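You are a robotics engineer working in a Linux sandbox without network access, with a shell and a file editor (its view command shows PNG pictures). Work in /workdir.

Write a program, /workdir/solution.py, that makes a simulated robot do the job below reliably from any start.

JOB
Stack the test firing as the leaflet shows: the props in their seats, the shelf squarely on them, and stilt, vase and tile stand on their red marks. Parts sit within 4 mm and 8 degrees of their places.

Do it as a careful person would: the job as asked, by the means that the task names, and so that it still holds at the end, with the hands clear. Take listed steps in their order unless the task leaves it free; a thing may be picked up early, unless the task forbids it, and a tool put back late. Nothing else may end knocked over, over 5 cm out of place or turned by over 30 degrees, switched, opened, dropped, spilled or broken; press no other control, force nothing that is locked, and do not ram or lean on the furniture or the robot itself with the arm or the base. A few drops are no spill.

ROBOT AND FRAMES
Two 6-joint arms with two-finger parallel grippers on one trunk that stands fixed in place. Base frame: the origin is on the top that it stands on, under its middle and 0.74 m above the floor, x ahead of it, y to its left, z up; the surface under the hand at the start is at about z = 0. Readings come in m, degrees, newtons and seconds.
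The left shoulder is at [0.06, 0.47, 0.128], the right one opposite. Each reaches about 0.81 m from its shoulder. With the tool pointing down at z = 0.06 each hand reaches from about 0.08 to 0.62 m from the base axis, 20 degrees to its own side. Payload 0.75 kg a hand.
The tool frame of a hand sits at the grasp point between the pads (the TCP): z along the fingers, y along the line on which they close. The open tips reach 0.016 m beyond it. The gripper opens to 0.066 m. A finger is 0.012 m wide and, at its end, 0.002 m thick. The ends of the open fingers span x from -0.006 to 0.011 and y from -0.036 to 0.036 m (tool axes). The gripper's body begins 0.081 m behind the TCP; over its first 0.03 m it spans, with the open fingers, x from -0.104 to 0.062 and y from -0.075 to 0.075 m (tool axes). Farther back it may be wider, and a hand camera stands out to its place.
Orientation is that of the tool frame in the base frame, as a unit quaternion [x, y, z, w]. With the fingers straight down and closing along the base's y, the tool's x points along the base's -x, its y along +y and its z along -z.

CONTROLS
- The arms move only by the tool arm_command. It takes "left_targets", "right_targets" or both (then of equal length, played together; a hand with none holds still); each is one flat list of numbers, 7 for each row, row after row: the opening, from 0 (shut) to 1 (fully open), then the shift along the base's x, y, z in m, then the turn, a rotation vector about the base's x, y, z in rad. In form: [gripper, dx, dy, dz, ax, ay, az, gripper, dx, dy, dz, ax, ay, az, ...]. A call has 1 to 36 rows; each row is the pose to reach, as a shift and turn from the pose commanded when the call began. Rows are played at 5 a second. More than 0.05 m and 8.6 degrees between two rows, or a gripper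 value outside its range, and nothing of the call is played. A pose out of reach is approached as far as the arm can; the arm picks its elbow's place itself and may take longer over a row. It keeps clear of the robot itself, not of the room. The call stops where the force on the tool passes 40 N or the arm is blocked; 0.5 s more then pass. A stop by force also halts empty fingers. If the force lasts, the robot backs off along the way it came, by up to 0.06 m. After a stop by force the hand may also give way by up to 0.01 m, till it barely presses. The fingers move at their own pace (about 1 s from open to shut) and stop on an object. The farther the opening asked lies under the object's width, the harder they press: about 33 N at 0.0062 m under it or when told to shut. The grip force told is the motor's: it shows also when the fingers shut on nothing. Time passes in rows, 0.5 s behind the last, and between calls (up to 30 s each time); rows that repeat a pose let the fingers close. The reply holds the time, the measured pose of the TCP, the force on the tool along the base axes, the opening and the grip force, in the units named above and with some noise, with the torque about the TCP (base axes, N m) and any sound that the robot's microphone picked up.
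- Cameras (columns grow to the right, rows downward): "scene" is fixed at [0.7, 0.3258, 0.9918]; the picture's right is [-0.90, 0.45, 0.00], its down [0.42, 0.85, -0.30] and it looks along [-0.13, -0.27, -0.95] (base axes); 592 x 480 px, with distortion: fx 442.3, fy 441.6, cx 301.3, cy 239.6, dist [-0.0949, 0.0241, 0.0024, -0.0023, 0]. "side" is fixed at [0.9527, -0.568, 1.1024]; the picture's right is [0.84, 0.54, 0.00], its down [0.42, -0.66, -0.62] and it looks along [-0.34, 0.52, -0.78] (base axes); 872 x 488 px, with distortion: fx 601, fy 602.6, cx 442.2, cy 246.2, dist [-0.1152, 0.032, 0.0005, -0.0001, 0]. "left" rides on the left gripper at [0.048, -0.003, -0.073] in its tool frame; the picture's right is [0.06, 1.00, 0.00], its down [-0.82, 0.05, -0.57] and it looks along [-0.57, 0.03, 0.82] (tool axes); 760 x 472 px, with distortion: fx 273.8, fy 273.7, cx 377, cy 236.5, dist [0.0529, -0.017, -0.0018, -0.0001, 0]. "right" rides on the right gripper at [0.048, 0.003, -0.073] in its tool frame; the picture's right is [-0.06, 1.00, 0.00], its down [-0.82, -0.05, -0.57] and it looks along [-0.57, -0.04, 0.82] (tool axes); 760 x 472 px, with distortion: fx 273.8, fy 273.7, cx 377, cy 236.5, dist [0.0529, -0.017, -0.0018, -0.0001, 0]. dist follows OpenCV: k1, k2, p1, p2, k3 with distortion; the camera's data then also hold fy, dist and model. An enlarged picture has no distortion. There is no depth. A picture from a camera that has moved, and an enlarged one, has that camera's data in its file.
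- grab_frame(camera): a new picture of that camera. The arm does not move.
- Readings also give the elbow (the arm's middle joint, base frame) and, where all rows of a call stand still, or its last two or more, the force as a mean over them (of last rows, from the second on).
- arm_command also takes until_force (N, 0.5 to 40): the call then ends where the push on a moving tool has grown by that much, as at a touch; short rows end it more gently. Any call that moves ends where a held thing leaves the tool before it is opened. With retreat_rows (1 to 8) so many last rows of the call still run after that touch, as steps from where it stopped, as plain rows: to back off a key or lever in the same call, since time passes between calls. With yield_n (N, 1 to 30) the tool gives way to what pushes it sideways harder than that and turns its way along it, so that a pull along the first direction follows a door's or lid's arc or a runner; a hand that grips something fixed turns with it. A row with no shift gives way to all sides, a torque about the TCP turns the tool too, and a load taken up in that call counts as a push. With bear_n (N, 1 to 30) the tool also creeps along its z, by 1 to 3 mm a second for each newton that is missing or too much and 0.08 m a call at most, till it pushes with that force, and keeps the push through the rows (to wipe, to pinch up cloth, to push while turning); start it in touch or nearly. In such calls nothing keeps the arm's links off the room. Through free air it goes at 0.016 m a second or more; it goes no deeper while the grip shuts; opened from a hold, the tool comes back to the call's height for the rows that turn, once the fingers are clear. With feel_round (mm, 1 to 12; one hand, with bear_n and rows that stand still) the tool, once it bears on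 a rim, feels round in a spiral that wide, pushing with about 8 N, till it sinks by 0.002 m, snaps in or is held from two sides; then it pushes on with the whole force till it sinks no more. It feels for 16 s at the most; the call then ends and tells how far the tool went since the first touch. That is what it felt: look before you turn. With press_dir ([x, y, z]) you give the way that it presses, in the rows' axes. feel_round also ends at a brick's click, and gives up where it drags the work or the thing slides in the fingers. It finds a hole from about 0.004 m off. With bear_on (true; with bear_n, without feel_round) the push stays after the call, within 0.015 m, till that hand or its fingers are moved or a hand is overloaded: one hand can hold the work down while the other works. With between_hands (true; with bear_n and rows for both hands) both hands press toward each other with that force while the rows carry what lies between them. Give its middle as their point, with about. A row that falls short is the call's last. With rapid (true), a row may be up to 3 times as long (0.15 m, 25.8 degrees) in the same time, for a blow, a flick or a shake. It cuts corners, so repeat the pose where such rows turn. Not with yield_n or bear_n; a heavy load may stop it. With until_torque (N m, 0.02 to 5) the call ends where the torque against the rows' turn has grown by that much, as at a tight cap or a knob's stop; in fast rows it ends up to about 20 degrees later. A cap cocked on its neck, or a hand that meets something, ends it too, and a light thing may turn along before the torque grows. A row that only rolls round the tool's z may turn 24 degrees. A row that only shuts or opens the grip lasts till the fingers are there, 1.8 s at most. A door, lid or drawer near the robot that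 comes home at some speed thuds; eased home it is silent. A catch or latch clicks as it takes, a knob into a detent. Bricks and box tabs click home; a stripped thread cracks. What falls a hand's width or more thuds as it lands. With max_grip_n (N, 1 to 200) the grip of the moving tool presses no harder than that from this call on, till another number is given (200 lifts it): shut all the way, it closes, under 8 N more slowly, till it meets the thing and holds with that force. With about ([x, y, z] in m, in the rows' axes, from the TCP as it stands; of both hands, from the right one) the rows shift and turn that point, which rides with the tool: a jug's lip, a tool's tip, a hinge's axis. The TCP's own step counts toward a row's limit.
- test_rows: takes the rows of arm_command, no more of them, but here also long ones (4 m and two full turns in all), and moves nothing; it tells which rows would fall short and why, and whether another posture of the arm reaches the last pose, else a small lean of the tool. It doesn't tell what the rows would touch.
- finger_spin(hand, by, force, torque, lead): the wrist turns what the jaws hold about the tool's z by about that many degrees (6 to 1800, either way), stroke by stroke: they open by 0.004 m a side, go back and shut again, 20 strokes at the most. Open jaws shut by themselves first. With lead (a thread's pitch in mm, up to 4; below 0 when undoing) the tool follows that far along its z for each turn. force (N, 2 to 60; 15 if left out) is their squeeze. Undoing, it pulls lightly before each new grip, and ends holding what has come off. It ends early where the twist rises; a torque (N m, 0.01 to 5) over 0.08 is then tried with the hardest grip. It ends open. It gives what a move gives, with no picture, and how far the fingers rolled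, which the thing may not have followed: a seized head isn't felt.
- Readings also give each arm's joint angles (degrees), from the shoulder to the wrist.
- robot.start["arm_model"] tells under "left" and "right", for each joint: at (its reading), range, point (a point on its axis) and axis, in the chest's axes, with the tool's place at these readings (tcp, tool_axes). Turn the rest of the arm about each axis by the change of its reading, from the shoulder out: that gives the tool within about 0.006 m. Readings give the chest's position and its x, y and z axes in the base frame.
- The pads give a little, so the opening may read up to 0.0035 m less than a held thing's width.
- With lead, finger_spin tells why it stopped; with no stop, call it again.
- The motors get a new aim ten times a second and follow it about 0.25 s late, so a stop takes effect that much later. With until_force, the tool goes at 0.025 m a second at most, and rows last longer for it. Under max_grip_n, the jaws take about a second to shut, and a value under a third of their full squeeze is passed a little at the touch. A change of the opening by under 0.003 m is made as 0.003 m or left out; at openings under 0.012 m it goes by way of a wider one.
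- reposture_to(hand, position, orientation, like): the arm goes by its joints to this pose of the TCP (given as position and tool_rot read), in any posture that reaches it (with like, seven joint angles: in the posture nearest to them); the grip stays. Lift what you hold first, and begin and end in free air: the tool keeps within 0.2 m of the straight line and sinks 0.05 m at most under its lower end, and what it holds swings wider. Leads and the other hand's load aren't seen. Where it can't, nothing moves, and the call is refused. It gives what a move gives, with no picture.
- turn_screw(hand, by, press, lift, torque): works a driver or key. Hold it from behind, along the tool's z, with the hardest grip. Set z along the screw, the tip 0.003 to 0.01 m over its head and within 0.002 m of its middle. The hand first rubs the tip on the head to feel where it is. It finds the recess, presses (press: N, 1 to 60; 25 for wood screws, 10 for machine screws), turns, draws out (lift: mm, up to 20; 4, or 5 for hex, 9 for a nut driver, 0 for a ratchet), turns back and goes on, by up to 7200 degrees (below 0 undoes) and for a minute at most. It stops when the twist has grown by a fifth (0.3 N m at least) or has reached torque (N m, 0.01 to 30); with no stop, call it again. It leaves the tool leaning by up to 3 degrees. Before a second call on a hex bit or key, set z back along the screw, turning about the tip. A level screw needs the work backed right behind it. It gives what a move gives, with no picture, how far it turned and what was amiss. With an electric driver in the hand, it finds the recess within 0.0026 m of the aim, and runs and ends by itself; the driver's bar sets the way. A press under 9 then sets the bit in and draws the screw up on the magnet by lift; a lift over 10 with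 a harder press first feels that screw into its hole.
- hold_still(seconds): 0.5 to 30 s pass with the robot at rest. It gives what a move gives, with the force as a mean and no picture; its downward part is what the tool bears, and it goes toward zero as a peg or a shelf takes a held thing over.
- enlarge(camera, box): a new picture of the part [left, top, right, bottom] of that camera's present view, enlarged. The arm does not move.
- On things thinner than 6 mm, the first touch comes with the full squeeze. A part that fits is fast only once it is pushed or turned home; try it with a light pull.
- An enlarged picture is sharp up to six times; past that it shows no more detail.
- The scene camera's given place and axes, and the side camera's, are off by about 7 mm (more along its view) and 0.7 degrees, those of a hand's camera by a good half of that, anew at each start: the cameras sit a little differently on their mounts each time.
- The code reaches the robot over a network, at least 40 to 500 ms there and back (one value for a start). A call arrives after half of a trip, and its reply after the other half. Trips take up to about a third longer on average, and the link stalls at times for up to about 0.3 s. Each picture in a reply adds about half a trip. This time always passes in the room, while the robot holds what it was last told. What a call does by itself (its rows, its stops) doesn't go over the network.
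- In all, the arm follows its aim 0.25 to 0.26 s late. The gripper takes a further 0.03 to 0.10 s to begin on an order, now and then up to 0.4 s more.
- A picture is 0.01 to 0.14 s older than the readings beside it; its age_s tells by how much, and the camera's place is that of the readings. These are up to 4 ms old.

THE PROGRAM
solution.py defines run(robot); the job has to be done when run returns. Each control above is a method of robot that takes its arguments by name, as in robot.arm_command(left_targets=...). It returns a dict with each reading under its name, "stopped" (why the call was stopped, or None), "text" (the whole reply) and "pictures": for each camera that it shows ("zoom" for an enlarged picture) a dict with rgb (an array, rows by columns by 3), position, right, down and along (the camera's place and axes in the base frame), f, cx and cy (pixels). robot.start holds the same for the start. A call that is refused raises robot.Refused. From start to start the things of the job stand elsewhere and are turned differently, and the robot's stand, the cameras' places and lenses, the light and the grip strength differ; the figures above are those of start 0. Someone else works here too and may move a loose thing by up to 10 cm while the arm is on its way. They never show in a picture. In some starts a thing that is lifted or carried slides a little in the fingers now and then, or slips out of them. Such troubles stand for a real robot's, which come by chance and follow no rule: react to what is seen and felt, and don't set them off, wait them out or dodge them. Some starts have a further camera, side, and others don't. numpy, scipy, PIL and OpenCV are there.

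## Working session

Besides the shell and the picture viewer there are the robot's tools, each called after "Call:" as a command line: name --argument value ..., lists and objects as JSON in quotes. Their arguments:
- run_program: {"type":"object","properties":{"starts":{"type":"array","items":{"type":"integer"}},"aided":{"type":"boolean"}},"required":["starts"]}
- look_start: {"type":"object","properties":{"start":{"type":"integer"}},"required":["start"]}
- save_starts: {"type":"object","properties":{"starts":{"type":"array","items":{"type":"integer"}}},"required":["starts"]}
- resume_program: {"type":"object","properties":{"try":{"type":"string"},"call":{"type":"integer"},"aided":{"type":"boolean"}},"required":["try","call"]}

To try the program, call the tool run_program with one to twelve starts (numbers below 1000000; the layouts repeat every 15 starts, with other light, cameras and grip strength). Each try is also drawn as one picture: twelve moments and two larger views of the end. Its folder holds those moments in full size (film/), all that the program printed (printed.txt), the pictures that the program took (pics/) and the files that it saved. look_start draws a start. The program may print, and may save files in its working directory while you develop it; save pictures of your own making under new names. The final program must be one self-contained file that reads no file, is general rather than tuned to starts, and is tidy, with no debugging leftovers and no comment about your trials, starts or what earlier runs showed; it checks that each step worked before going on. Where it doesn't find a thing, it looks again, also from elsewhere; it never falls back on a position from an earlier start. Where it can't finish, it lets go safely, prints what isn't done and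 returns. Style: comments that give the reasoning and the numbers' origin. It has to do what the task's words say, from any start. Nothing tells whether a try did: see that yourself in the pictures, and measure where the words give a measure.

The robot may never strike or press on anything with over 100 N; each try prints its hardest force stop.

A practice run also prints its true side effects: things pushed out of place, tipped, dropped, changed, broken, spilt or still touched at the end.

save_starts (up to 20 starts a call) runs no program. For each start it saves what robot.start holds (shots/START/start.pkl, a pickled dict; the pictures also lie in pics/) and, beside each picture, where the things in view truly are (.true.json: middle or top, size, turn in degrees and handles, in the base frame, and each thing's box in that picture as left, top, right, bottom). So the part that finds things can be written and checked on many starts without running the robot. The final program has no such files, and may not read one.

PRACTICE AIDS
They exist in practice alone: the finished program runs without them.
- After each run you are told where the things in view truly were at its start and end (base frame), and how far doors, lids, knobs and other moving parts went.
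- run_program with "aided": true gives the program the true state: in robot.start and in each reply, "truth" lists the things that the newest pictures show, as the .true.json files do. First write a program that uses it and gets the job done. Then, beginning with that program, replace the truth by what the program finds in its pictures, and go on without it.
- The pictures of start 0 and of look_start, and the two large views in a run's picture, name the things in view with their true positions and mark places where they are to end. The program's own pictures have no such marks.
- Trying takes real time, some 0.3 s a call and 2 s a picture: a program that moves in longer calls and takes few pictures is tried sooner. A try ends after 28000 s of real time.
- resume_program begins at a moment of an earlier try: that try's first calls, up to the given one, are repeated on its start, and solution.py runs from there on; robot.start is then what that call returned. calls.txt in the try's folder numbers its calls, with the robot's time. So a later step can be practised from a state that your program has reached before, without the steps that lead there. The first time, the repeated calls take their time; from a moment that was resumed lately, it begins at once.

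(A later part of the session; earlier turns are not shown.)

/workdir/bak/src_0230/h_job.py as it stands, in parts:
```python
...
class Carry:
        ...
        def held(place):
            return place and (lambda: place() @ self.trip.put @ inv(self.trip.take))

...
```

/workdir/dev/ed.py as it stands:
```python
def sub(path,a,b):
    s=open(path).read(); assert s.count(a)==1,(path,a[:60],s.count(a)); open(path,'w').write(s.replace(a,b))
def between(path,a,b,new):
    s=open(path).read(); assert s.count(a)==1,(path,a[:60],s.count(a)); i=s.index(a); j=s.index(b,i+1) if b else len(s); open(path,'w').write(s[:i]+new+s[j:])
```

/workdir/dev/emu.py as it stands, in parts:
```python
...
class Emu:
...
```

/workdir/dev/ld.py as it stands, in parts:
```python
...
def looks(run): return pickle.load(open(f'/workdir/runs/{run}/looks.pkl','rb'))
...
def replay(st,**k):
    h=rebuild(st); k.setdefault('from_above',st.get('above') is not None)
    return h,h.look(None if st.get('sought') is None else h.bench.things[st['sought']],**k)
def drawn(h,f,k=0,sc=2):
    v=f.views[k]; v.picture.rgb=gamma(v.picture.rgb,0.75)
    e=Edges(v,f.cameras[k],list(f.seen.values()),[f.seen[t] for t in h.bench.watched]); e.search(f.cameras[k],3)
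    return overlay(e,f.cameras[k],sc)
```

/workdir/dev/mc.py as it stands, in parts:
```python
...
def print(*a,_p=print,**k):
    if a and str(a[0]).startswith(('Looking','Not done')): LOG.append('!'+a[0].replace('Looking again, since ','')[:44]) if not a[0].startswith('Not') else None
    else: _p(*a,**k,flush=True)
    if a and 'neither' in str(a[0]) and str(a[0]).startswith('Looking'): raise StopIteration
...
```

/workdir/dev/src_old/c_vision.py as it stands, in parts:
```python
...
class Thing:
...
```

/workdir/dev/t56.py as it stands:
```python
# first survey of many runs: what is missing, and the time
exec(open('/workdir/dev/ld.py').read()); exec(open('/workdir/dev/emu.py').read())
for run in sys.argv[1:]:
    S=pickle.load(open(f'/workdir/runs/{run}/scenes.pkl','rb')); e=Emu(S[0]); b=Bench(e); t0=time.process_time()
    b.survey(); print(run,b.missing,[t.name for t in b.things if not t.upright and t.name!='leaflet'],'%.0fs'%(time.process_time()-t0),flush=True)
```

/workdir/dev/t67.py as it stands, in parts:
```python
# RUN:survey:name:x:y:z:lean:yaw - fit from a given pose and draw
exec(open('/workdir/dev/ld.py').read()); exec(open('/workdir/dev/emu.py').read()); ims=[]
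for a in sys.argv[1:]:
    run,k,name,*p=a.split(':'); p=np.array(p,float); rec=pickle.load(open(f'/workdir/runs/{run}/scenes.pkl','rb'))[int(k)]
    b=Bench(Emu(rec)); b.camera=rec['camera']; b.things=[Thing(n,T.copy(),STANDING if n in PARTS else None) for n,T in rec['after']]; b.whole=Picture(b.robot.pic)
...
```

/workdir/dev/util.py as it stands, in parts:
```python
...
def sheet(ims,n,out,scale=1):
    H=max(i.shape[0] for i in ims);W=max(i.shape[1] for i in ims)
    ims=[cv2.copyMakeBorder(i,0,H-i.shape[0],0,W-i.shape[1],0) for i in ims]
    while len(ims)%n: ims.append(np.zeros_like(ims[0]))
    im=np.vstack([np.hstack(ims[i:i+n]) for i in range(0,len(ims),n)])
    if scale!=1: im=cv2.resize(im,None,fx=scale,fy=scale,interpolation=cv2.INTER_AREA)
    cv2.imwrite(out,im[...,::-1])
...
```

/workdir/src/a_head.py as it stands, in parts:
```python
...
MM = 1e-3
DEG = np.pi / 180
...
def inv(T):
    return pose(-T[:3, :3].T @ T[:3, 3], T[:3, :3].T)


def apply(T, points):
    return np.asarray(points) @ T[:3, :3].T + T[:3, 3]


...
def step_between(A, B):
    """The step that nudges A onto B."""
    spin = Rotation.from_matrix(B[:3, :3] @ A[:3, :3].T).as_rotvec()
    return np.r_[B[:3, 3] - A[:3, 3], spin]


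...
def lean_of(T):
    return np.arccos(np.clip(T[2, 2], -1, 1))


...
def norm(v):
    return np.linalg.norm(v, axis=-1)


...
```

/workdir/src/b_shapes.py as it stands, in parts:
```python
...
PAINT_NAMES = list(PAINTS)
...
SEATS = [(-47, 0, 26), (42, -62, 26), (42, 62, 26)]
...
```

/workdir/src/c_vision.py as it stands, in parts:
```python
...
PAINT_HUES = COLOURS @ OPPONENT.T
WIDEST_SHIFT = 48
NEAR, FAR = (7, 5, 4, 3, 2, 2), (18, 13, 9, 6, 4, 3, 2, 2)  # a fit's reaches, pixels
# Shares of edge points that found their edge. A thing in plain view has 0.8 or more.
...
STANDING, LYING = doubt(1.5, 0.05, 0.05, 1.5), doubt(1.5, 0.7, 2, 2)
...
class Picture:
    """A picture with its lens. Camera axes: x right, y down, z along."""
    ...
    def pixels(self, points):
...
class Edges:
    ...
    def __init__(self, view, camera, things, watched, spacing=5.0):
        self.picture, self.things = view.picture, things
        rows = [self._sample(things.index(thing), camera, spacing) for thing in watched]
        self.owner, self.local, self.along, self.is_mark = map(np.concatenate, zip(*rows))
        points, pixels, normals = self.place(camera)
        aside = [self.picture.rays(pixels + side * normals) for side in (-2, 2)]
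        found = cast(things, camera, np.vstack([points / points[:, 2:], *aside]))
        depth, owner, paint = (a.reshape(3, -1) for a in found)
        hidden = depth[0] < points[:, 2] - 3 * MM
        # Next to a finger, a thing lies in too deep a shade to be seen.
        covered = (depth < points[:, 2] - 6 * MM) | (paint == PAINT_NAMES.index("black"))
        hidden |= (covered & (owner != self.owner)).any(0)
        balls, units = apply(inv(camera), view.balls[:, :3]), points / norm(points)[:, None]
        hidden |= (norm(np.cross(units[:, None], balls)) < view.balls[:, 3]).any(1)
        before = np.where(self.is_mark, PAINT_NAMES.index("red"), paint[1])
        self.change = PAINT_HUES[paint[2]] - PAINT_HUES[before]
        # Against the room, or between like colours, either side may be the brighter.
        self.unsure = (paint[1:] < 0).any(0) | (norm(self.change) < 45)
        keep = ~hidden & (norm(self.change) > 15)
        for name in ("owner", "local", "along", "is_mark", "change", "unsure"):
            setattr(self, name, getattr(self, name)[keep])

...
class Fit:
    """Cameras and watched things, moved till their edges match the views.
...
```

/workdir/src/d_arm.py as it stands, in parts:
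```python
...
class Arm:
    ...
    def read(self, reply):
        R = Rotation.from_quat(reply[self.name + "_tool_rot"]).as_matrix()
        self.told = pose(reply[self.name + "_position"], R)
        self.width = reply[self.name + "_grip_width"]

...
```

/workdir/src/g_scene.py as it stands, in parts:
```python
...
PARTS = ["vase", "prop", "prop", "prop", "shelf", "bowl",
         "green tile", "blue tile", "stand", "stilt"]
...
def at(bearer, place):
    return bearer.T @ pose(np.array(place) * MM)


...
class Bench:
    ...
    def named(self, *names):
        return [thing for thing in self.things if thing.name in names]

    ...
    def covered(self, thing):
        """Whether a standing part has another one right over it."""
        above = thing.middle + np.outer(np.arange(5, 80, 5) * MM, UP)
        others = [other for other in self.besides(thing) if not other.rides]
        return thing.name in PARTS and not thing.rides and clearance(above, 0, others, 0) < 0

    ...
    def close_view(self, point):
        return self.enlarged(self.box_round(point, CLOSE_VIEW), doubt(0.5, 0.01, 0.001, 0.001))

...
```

```bash
cd /workdir; export OMP_NUM_THREADS=1; python dev/t67.py 043_start5:9:prop:477:151:70:0:0 043_start5:10:prop:477:151:70:0:0 043_start5:8:prop:477:151:70:0:0 043_start11:6:prop:371:20:54:90:28; grep -n -A3 "SURVEY#9" runs/043_start5/trace.txt | cut -c1-300
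```

```text
043_start5:9:prop:477:151:70:0:0 51 0.33 [476.89 151.52  70.  ] lean 0 yaw -0
043_start5:10:prop:477:151:70:0:0 51 0.45 [477.41 150.77  70.  ] lean 0 yaw 0
043_start5:8:prop:477:151:70:0:0 51 0.53 [476.84 152.43  70.  ] lean 0 yaw -0
043_start11:6:prop:371:20:54:90:28 63 0.70 [371.44  19.38  52.84] lean 92 yaw 27
241:SURVEY#9 cpu 66 z22 missing ['prop'] new ['shelf'] bowl[18.8 -1. ] stilt[17.7 -0.2] prop[ 41.8 -61.2] prop[-46.4   0.6]
242-  travel left [ 30.58 -13.05 101.15  -0.76  72.49  27.49] miss [ 0.83 -0.86 -1.71  0.51  0.04 -0.22] w 42.2 F [-3.9  3.3 -2.6]
243-  look#67 t1037 l sh 0.91 corr [ 0.24 -0.15  0.59 -0.19 -0.15 -0.06] cpu 0.5 | shelf 304 0.93 e [ 10.2 -65.2  94.7] -0.6 tl 0   
244-  travel left [-17.74 -18.34 107.16   0.    91.18 -17.74] miss [-1.1  -1.    1.5  -0.11 -0.69  0.11] w 42.2 F [5.  0.5 2.4]
```

View /workdir/v/a.png

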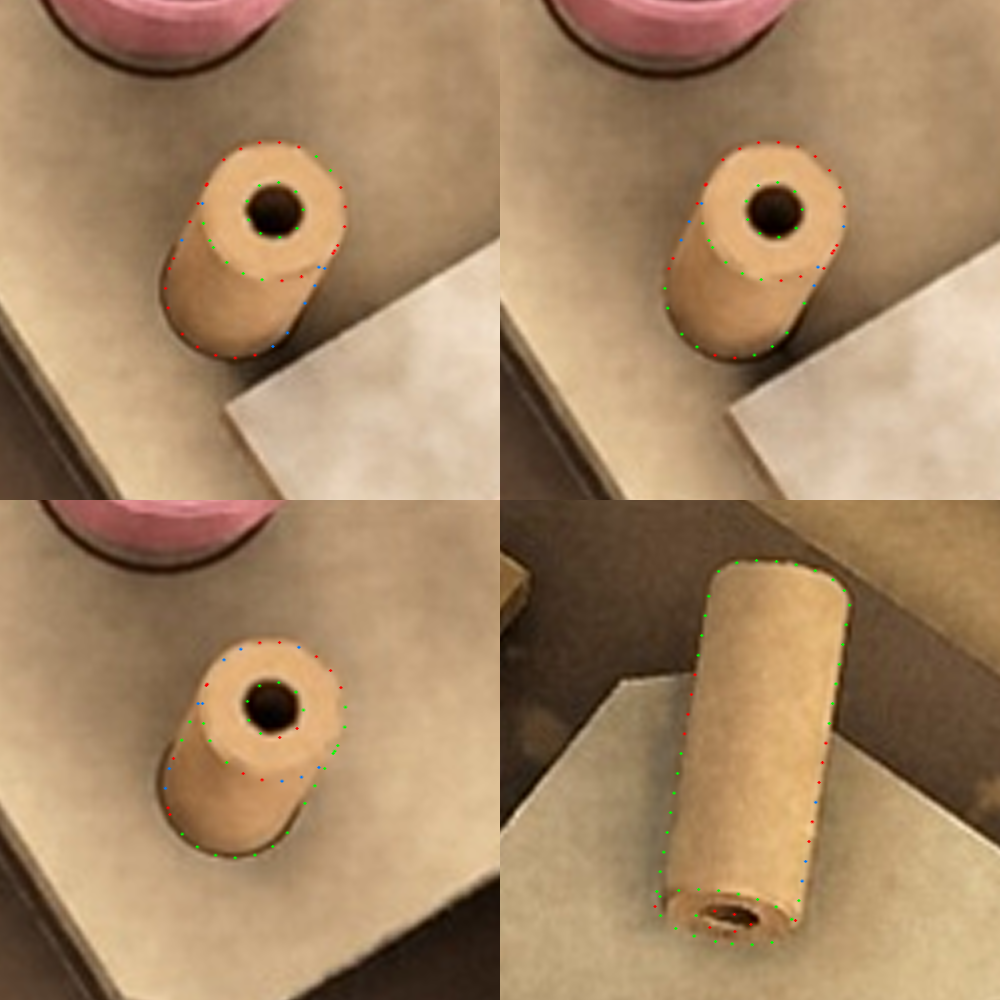

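```bash
cd /workdir; export OMP_NUM_THREADS=1; cat > dev/t68.py <<'EOF'
# shares of the stacked parts in recorded surveys, for values of the `unsure` limit
exec(open('/workdir/dev/ld.py').read()); exec(open('/workdir/dev/emu.py').read())
src=open('/workdir/src/c_vision.py').read(); res={}
for lim in os.environ.get('LIM','45,50,80').split(','):
    exec(src.replace('norm(self.change) < 45','norm(self.change) < '+lim))
    for run in sys.argv[1:]:
        recs=pickle.load(open(f'/workdir/runs/{run}/scenes.pkl','rb'))
        for k,rec in enumerate(recs):
            if k not in (1,5,6): continue
            b=Bench(Emu(rec)); b.camera=rec['camera']; b.things=[Thing(n,T.copy(),STANDING if n in PARTS else None) for n,T in rec['after']]; b.whole=Picture(b.robot.pic)
            stack=at(b.named('slab')[0],(0,0,70))[:3,3]; parts=[p for p in b.named(*PARTS) if not b.covered(p)]
            f=Fit([b.close_view(stack)],b.things,b.things[1:3]+parts,NEAR); S=inv(b.named('slab')[0].T)
            for p in parts:
                t=f.seen[p]
                if norm(p.p-stack)<0.1 and t.points>=20:
                    e=min(norm(apply(S,t.p)[:2]/MM-np.array(s[:2])) for s in SEATS) if p.name=='prop' else 0
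                    res.setdefault((p.name,lim),[]).append((t.share,e))
for k in sorted(res):
    a=np.array(res[k]); print(k,len(a),'share',np.percentile(a[:,0],[0,5,25,50,75]),'off',np.percentile(a[:,1],[50,90,100]))
EOF
(python dev/t68.py $(ls runs | grep -E '^042_') > /tmp/o1.txt 2>&1 & python dev/t68.py $(ls runs | grep -E '^039_') > /tmp/o2.txt 2>&1; wait); cat /tmp/o1.txt /tmp/o2.txt; grep -H "SURVEY" runs/0{37,38,39,40,42}_*/trace.txt | grep -v "missing \[\] new \(\[\]\| \)" | cut -c1-150 | head -40
```

```text
('bowl', '45') 22 share [0.43 0.56 0.66 0.73 0.76] off [0. 0. 0.]
('bowl', '50') 22 share [0.43 0.56 0.65 0.73 0.76] off [0. 0. 0.]
('bowl', '80') 22 share [0.45 0.56 0.65 0.73 0.76] off [0. 0. 0.]
('prop', '45') 53 share [0.3  0.5  0.6  0.72 0.8 ] off [ 0.68  1.39 33.46]
('prop', '50') 53 share [0.33 0.62 0.78 0.83 0.87] off [ 0.64  1.4  33.37]
('prop', '80') 53 share [0.35 0.7  0.88 0.91 0.93] off [ 0.62  1.39 33.4 ]
('shelf', '45') 2 share [0.6  0.6  0.61 0.61 0.61] off [0. 0. 0.]
('shelf', '50') 2 share [0.62 0.62 0.63 0.65 0.66] off [0. 0. 0.]
('shelf', '80') 2 share [0.62 0.62 0.63 0.65 0.66] off [0. 0. 0.]
('stilt', '45') 12 share [0.36 0.47 0.66 0.7  0.72] off [0. 0. 0.]
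('stilt', '50') 12 share [0.38 0.51 0.72 0.79 0.82] off [0. 0. 0.]
('stilt', '80') 12 share [0.4  0.53 0.75 0.81 0.83] off [0. 0. 0.]
('bowl', '45') 23 share [0.44 0.47 0.58 0.68 0.71] off [0. 0. 0.]
('bowl', '50') 23 share [0.46 0.48 0.58 0.68 0.71] off [0. 0. 0.]
('bowl', '80') 23 share [0.45 0.48 0.58 0.69 0.71] off [0. 0. 0.]
('prop', '45') 56 share [0.17 0.4  0.54 0.64 0.72] off [0.8  1.23 1.72]
('prop', '50') 56 share [0.17 0.42 0.67 0.75 0.81] off [0.78 1.25 1.68]
('prop', '80') 56 share [0.19 0.43 0.8  0.87 0.91] off [0.74 1.13 1.53]
('shelf', '45') 1 share [0.68 0.68 0.68 0.68 0.68] off [0. 0. 0.]
('shelf', '50') 1 share [0.74 0.74 0.74 0.74 0.74] off [0. 0. 0.]
('shelf', '80') 1 share [0.73 0.73 0.73 0.73 0.73] off [0. 0. 0.]
('stilt', '45') 12 share [0.46 0.47 0.61 0.67 0.72] off [0. 0. 0.]
('stilt', '50') 12 share [0.54 0.56 0.67 0.74 0.79] off [0. 0. 0.]
('stilt', '80') 12 share [0.57 0.58 0.69 0.75 0.81] off [0. 0. 0.]
runs/037_start40/trace.txt:SURVEY#4 cpu 2 z8 missing [] new ['prop'] bowl[18.8 -0.6] stilt[18.6 -0.5] prop[-61.5 -30.1]
runs/037_start40/trace.txt:SURVEY#10 cpu 1 z7 missing [] new ['stand'] vase[-36.    0.8] prop[-46.4   0.1] prop[ 42.9 -62.4] shelf[ 0.6 -0.2] bowl[18.
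runs/037_start49/trace.txt:SURVEY#8 cpu 2 z10 missing [] new ['vase'] prop[ 41.7 -62.3] prop[42.1 61.5] prop[-46.8   0.1] shelf[1.1 0.5] bowl[18.5 -0.
runs/037_start58/trace.txt:SURVEY#1 cpu 1 z4 missing [] new ['bowl'] stilt[19.2 -0.5]
runs/037_start58/trace.txt:SURVEY#11 cpu 0 z0 missing [] new ['green tile'] vase[-35.6   1.4] prop[ 41.8 -61.5] prop[42.1 62.6] prop[-46.4   0.5] shel
runs/038_start10/trace.txt:SURVEY#7 cpu 2 z4 missing [] new ['shelf'] prop[42.2 61.4] prop[ 42.  -61.5] prop[-46.7  -0.8] bowl[18.5  0.5] stilt[19.   
runs/038_start10/trace.txt:SURVEY#10 cpu 1 z9 missing [] new ['vase'] prop[42.2 61.6] prop[ 42.  -61.4] prop[-46.7  -0.7] bowl[18.5  0.6] stilt[19.   
runs/038_start10/trace.txt:SURVEY#13 cpu 43 z23 missing ['green tile'] new [] prop[42.2 61.6] prop[ 42.  -61.4] prop[-46.7  -0.7] bowl[18.5  0.6] stan
runs/038_start2/trace.txt:SURVEY#2 cpu 2 z11 missing [] new ['bowl'] stilt[18.5  0.7]
runs/038_start2/trace.txt:SURVEY#4 cpu 5 z9 missing [] new ['prop'] stilt[18.5  0.7] bowl[19.1 -0.1]
runs/038_start2/trace.txt:SURVEY#12 cpu 1 z9 missing [] new ['green tile'] vase[-35.2   0.3] prop[42.  61.8] prop[-46.9  -0.1] shelf[0.9 0.2] stand[41
runs/038_start2/trace.txt:SURVEY#13 cpu 2 z9 missing [] new ['green tile'] vase[-35.2   0.3] prop[42.  61.8] prop[-46.9  -0.1] shelf[0.9 0.2] stand[41
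runs/038_start2/trace.txt:SURVEY#14 cpu 1 z1 missing [] new ['green tile'] vase[-35.2   0.3] prop[42.  61.8] prop[-46.9  -0.1] shelf[0.9 0.2] stand[41
runs/038_start2/trace.txt:SURVEY#15 cpu 7 z9 missing [] new ['green tile'] vase[-35.2   0.4] prop[42.  61.8] prop[-46.9  -0.1] shelf[0.9 0.2] stand[41
runs/038_start3/trace.txt:SURVEY#1 cpu 2 z11 missing [] new ['stilt'] 
runs/038_start3/trace.txt:SURVEY#10 cpu 1 z10 missing [] new ['stand'] vase[-34.7   0.4] prop[ 41.7 -61.5] prop[42.2 61.8] prop[-46.6  -0.3] shelf[ 1.
runs/038_start3/trace.txt:SURVEY#12 cpu 33 z28 missing [] new ['green tile'] vase[-34.7   0.3] prop[ 41.7 -61.5] prop[42.2 61.8] prop[-46.6  -0.3] she
runs/038_start5/trace.txt:SURVEY#2 cpu 2 z8 missing [] new ['bowl'] stilt[18.  0.]
runs/038_start5/trace.txt:SURVEY#8 cpu 2 z3 missing [] new ['shelf'] prop[41.6 62.4] prop[ 42.5 -61.6] prop[-46.6   0.9] stilt[17.6 -0.3] bowl[17.7 -0
runs/038_start5/trace.txt:SURVEY#12 cpu 1 z8 missing [] new ['green tile'] vase[-35.5  -0.5] prop[41.6 62.4] prop[ 42.5 -61.6] prop[-46.6   0.9] stand
runs/038_start5/trace.txt:SURVEY#15 cpu 8 z9 missing [] new ['blue tile'] vase[-35.5  -0.6] prop[41.6 62.4] prop[ 42.5 -61.6] prop[-46.6   0.9] stand[
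runs/038_start7/trace.txt:SURVEY#3 cpu 5 z8 missing [] new ['prop'] bowl[17.8 -1.1] stilt[18.1 -0.5]
runs/038_start9/trace.txt:SURVEY#2 cpu 2 z8 missing [] new ['bowl'] stilt[18.  -0.3]
runs/038_start9/trace.txt:SURVEY#9 cpu 5 z11 missing [] new ['vase'] prop[42.5 62.3] prop[ 42.5 -61.7] prop[-46.1   0.6] shelf[ 0.5 -0.3] stilt[18.  -
runs/038_start9/trace.txt:SURVEY#12 cpu 8 z8 missing [] new ['green tile'] prop[42.5 62.3] prop[ 42.5 -61.7] prop[-46.1   0.6] shelf[ 0.4 -0.4] stand[
runs/039_start60/trace.txt:SURVEY#2 cpu 2 z5 missing [] new ['bowl'] stilt[17.6 -0.1]
runs/039_start64/trace.txt:SURVEY#9 cpu 1 z10 missing [] new ['stand'] vase[-36.    0.5] prop[42.  61.2] prop[ 42.2 -62.3] prop[-46.2  -0.4] shelf[ 0.
runs/039_start66/trace.txt:SURVEY#0 cpu 36 z23 missing ['vase'] new  
runs/039_start66/trace.txt:SURVEY#1 cpu 30 z18 missing ['vase'] new [] stilt[18.2 -0.5]
runs/039_start66/trace.txt:SURVEY#2 cpu 2 z8 missing [] new ['vase'] bowl[18.8 -0.7] stilt[18.2 -0.5]
runs/039_start67/trace.txt:SURVEY#9 cpu 84 z29 missing [] new ['stand'] vase[-35.9  -0.3] prop[43.1 62. ] prop[ 42.9 -61.5] prop[-45.9   0.4] shelf[ 0
runs/039_start67/trace.txt:SURVEY#10 cpu 85 z26 missing ['stand'] new [] vase[-35.8  -0.5] prop[43.1 62. ] prop[ 42.9 -61.5] prop[-45.9   0.4] shelf[0
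runs/039_start67/trace.txt:SURVEY#14 cpu 86 z27 missing ['stand'] new [] vase[-35.9  -0.4] prop[43.1 62. ] prop[ 42.9 -61.5] prop[-45.9   0.4] shelf[ 
runs/039_start67/trace.txt:SURVEY#15 cpu 87 z27 missing ['stand'] new [] vase[-35.9  -0.4] prop[43.1 62. ] prop[ 42.9 -61.5] prop[-45.9   0.4] shelf[ 
runs/039_start67/trace.txt:SURVEY#16 cpu 90 z27 missing ['stand'] new [] vase[-35.9  -0.4] prop[43.1 62. ] prop[ 42.9 -61.5] prop[-45.9   0.4] shelf[0
runs/039_start67/trace.txt:SURVEY#17 cpu 89 z27 missing ['stand'] new [] vase[-35.9  -0.3] prop[43.1 62. ] prop[ 42.9 -61.5] prop[-45.9   0.4] shelf[0
runs/039_start67/trace.txt:SURVEY#18 cpu 86 z27 missing ['stand'] new [] vase[-35.9  -0.4] prop[43.1 62. ] prop[ 42.9 -61.5] prop[-45.9   0.4] shelf[ 
runs/039_start74/trace.txt:SURVEY#8 cpu 2 z8 missing [] new ['vase'] prop[41.6 62.1] prop[ 41.3 -61.7] prop[-46.8   0.4] shelf[ 0.4 -0.4] bowl[19.  -0
runs/040_start0/trace.txt:SURVEY#2 cpu 2 z7 missing [] new ['bowl'] stilt[18.8 -0.2]
runs/040_start0/trace.txt:SURVEY#4 cpu 2 z8 missing [] new ['prop'] stilt[18.6 -0. ] bowl[18.9 -0.2]
```

```bash
cd /workdir; export OMP_NUM_THREADS=1; python - <<'EOF'
import sys; sys.path.insert(0,'dev')
from ed import *
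sub('src/c_vision.py','''        # Against the room, or between like colours, either side may be the brighter.
        self.unsure = (paint[1:] < 0).any(0) | (norm(self.change) < 45)
''','''        # Against the room, or between like colours, either side may be the brighter.
        # In a part's shade, a pale top loses up to a third of its brightness.
        shaded = (np.isin(paint[1:], PALE_TOPS) & (owner[1:] != self.owner)).any(0)
        self.unsure = (paint[1:] < 0).any(0) | (norm(self.change) < np.where(shaded, 80, 45))
''')
sub('src/c_vision.py','''WIDEST_SHIFT = 48
''','''PALE_TOPS = [PAINT_NAMES.index(paint) for paint in ("slab", "wash")]
WIDEST_SHIFT = 48
''')
EOF
cat > dev/t69.py <<'EOF'
# replay the looks with and without the shade rule: change of the part's pose against the slab
exec(open('/workdir/dev/ld.py').read())
src=open('/workdir/src/c_vision.py').read(); res={}
for run in sys.argv[1:]:
    L=looks(run); out=[]
    for lim in ('45','80'):
        exec(src.replace('np.where(shaded, 80, 45)','np.where(shaded, %s, 45)'%lim)); o=[]
        for st in L:
            if not any(r and n in('prop','stilt','shelf','vase') for n,_,_,r in st['things']): continue
            try: h,f=replay(st)
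            except Trouble: o.append(None); continue
            o.append(h.held and (h.held.name,inv(h.bench.named('slab')[0].T)@h.held.T,h.held.share,f.share))
        out.append(o)
    for a,b in zip(*out):
        if a and b: s=step_between(a[1],b[1])/U; res.setdefault(a[0],[]).append([norm(s[:2]),abs(s[2]),norm(s[3:5]),a[2],b[2],a[3],b[3]])
        elif a or b: print(run,'differs',a and a[0],b and b[0])
for k,v in res.items():
    v=np.array(v); print(k,len(v),'xy',np.percentile(v[:,0],[50,90,100]),'z',np.percentile(v[:,1],[50,90,100]),'lean',np.percentile(v[:,2],[50,90,100]),'shares',np.median(v[:,3:],0))
EOF
(timeout 570 python dev/t69.py 042_start75 042_start77 042_start79 042_start81 042_start83 > /tmp/o1.txt 2>&1 & timeout 570 python dev/t69.py 039_start60 039_start62 039_start63 039_start66 039_start70 > /tmp/o2.txt 2>&1; wait); cat /tmp/o1.txt /tmp/o2.txt
```

```text
stilt 19 xy [0.1  0.18 0.28] z [0.04 0.09 0.18] lean [0.13 0.28 0.38] shares [0.6  0.72 0.86 0.9 ]
prop 74 xy [0.03 0.24 2.32] z [0.01 0.07 0.37] lean [0.03 0.17 2.19] shares [0.8  0.86 0.86 0.87]
shelf 17 xy [0.01 0.02 0.47] z [0.01 0.06 0.83] lean [0.01 0.04 0.35] shares [0.95 0.94 0.92 0.92]
vase 25 xy [0.01 0.03 0.05] z [0.   0.01 0.02] lean [0.01 0.05 0.11] shares [0.84 0.84 0.87 0.9 ]
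stilt 19 xy [0.1  0.24 0.3 ] z [0.04 0.15 0.31] lean [0.14 0.29 0.6 ] shares [0.56 0.69 0.85 0.9 ]
prop 79 xy [0.02 0.16 1.55] z [0.01 0.05 0.35] lean [0.02 0.09 1.26] shares [0.82 0.84 0.88 0.89]
shelf 15 xy [0.01 0.01 0.02] z [0.   0.01 0.04] lean [0.   0.01 0.01] shares [0.92 0.93 0.92 0.93]
vase 23 xy [0.01 0.03 0.04] z [0.   0.02 0.03] lean [0.01 0.03 0.09] shares [0.81 0.8  0.88 0.89]
```

```bash
cd /workdir; export OMP_NUM_THREADS=1; cat > dev/t70.py <<'EOF'
exec(open('/workdir/dev/ld.py').read())
src=open('/workdir/src/c_vision.py').read(); ims=[]
for run in sys.argv[1:]:
    L=looks(run); out=[]
    for lim in ('45','80'):
        exec(src.replace('np.where(shaded, 80, 45)','np.where(shaded, %s, 45)'%lim)); o=[]
        for i,st in enumerate(L):
            if not any(r and n in('prop',) for n,_,_,r in st['things']): continue
            h,f=replay(st); S=inv(h.bench.named('slab')[0].T); T=S@h.held.T
            tw=f.seen[h.held]; c=(f.views[0].picture.pixels(apply(inv(f.camera),tw.middle))*2).astype(int); im=drawn(h,f); l,t=np.clip(c-200,0,np.array(im.shape[1::-1])-400)
            o.append((i,T,h.held.share,im[t:t+400,l:l+400].copy()))
        out.append(o)
    for a,b in zip(*out):
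        s=step_between(a[1],b[1])/U
        if norm(s[:2])>0.7: print(run,a[0],a[1][:3,3]/MM,lean_of(a[1])/DEG,a[2],'|',b[1][:3,3]/MM,lean_of(b[1])/DEG,b[2]); ims+=[a[3],b[3]]
sheet(ims,4,os.environ['OUT'])
EOF
(OUT=v/a.png timeout 570 python dev/t70.py 042_start75 042_start77 042_start79 042_start81 042_start83 > /tmp/o1.txt 2>&1 & OUT=v/b.png timeout 570 python dev/t70.py 039_start60 039_start62 039_start63 039_start66 039_start70 > /tmp/o2.txt 2>&1; wait); cat /tmp/o1.txt /tmp/o2.txt
```

```text
042_start79 51 [ 40.67 -55.13  29.65] 0.9899556509250548 0.6060606060606061 | [ 39.03 -56.77  29.97] 1.3471757054626408 0.79
042_start79 53 [ 43.01 -60.97  25.86] 2.0973552359978807 0.8148148148148148 | [ 41.9  -62.11  25.95] 0.6316282877195907 0.7317073170731707
039_start70 43 [ 42.78 -60.44  37.36] 1.3270063803421832 0.7894736842105263 | [ 42.01 -61.78  37.23] 0.06914563019586271 0.6891891891891891
```

View /workdir/v/a.png

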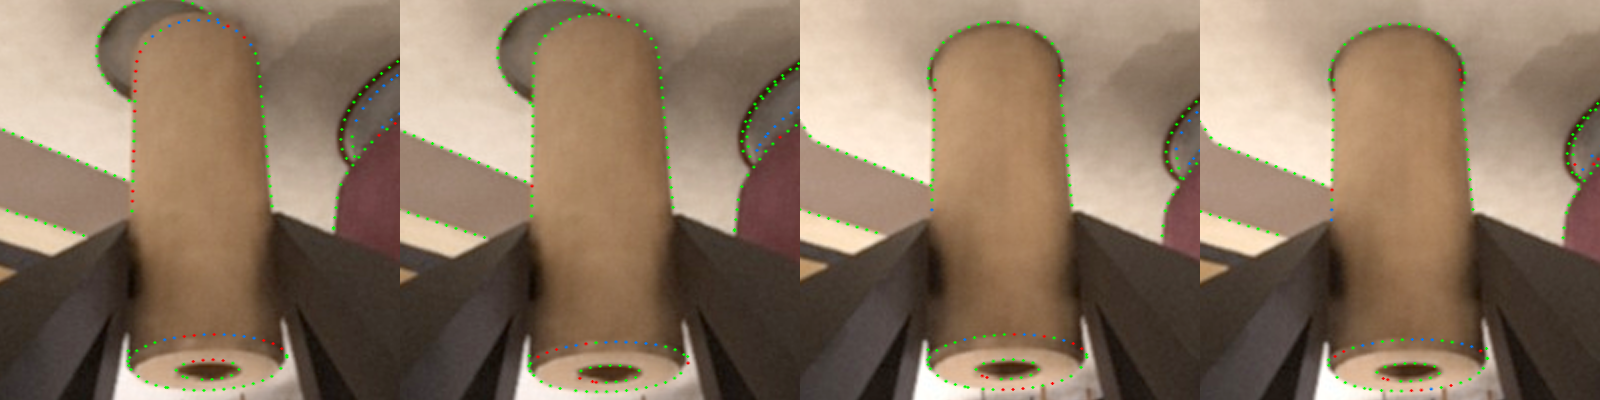

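View /workdir/v/b.png

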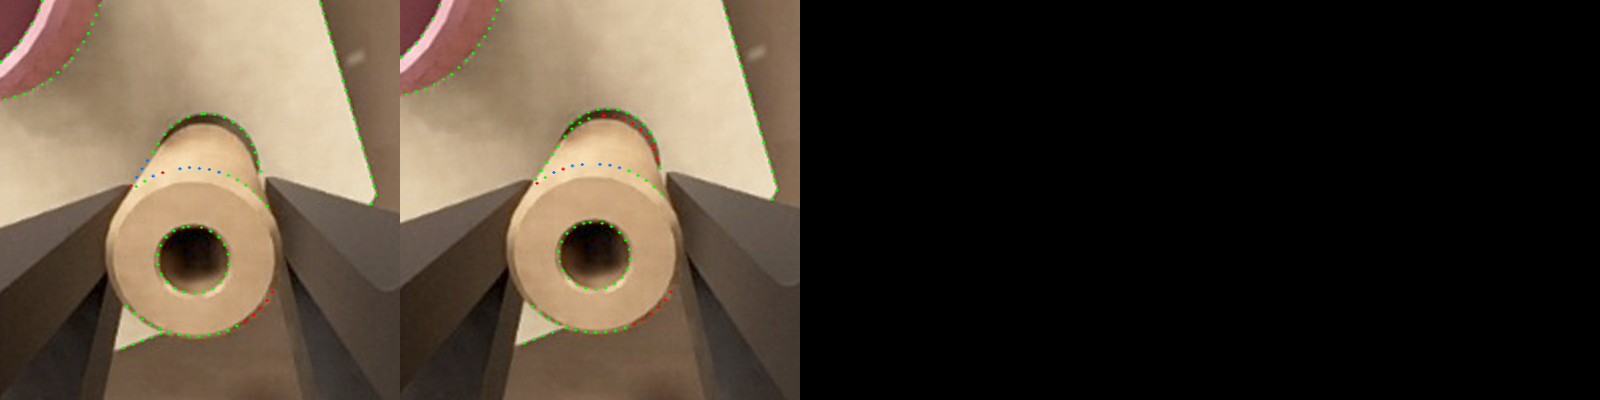

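```bash
cd /workdir; export OMP_NUM_THREADS=1; R=($(ls runs | grep -E '^(037|038|039|040|042)_')); n=${#R[@]}; h=$((n/2)); (/usr/bin/time -f 'RSS %M kB' python dev/t56.py ${R[@]:0:h} > /tmp/r1.txt 2>&1 & /usr/bin/time -f 'RSS %M kB' python dev/t56.py ${R[@]:h} > /tmp/r2.txt 2>&1; wait); cat /tmp/r1.txt /tmp/r2.txt | cut -c1-120 | grep -v '\[\] \[\]'; wc -l /tmp/r1.txt /tmp/r2.txt
```

```text
bash: line 342: /usr/bin/time: No such file or directory
bash: line 342: /usr/bin/time: No such file or directory
  1 /tmp/r1.txt
  1 /tmp/r2.txt
  2 total
```

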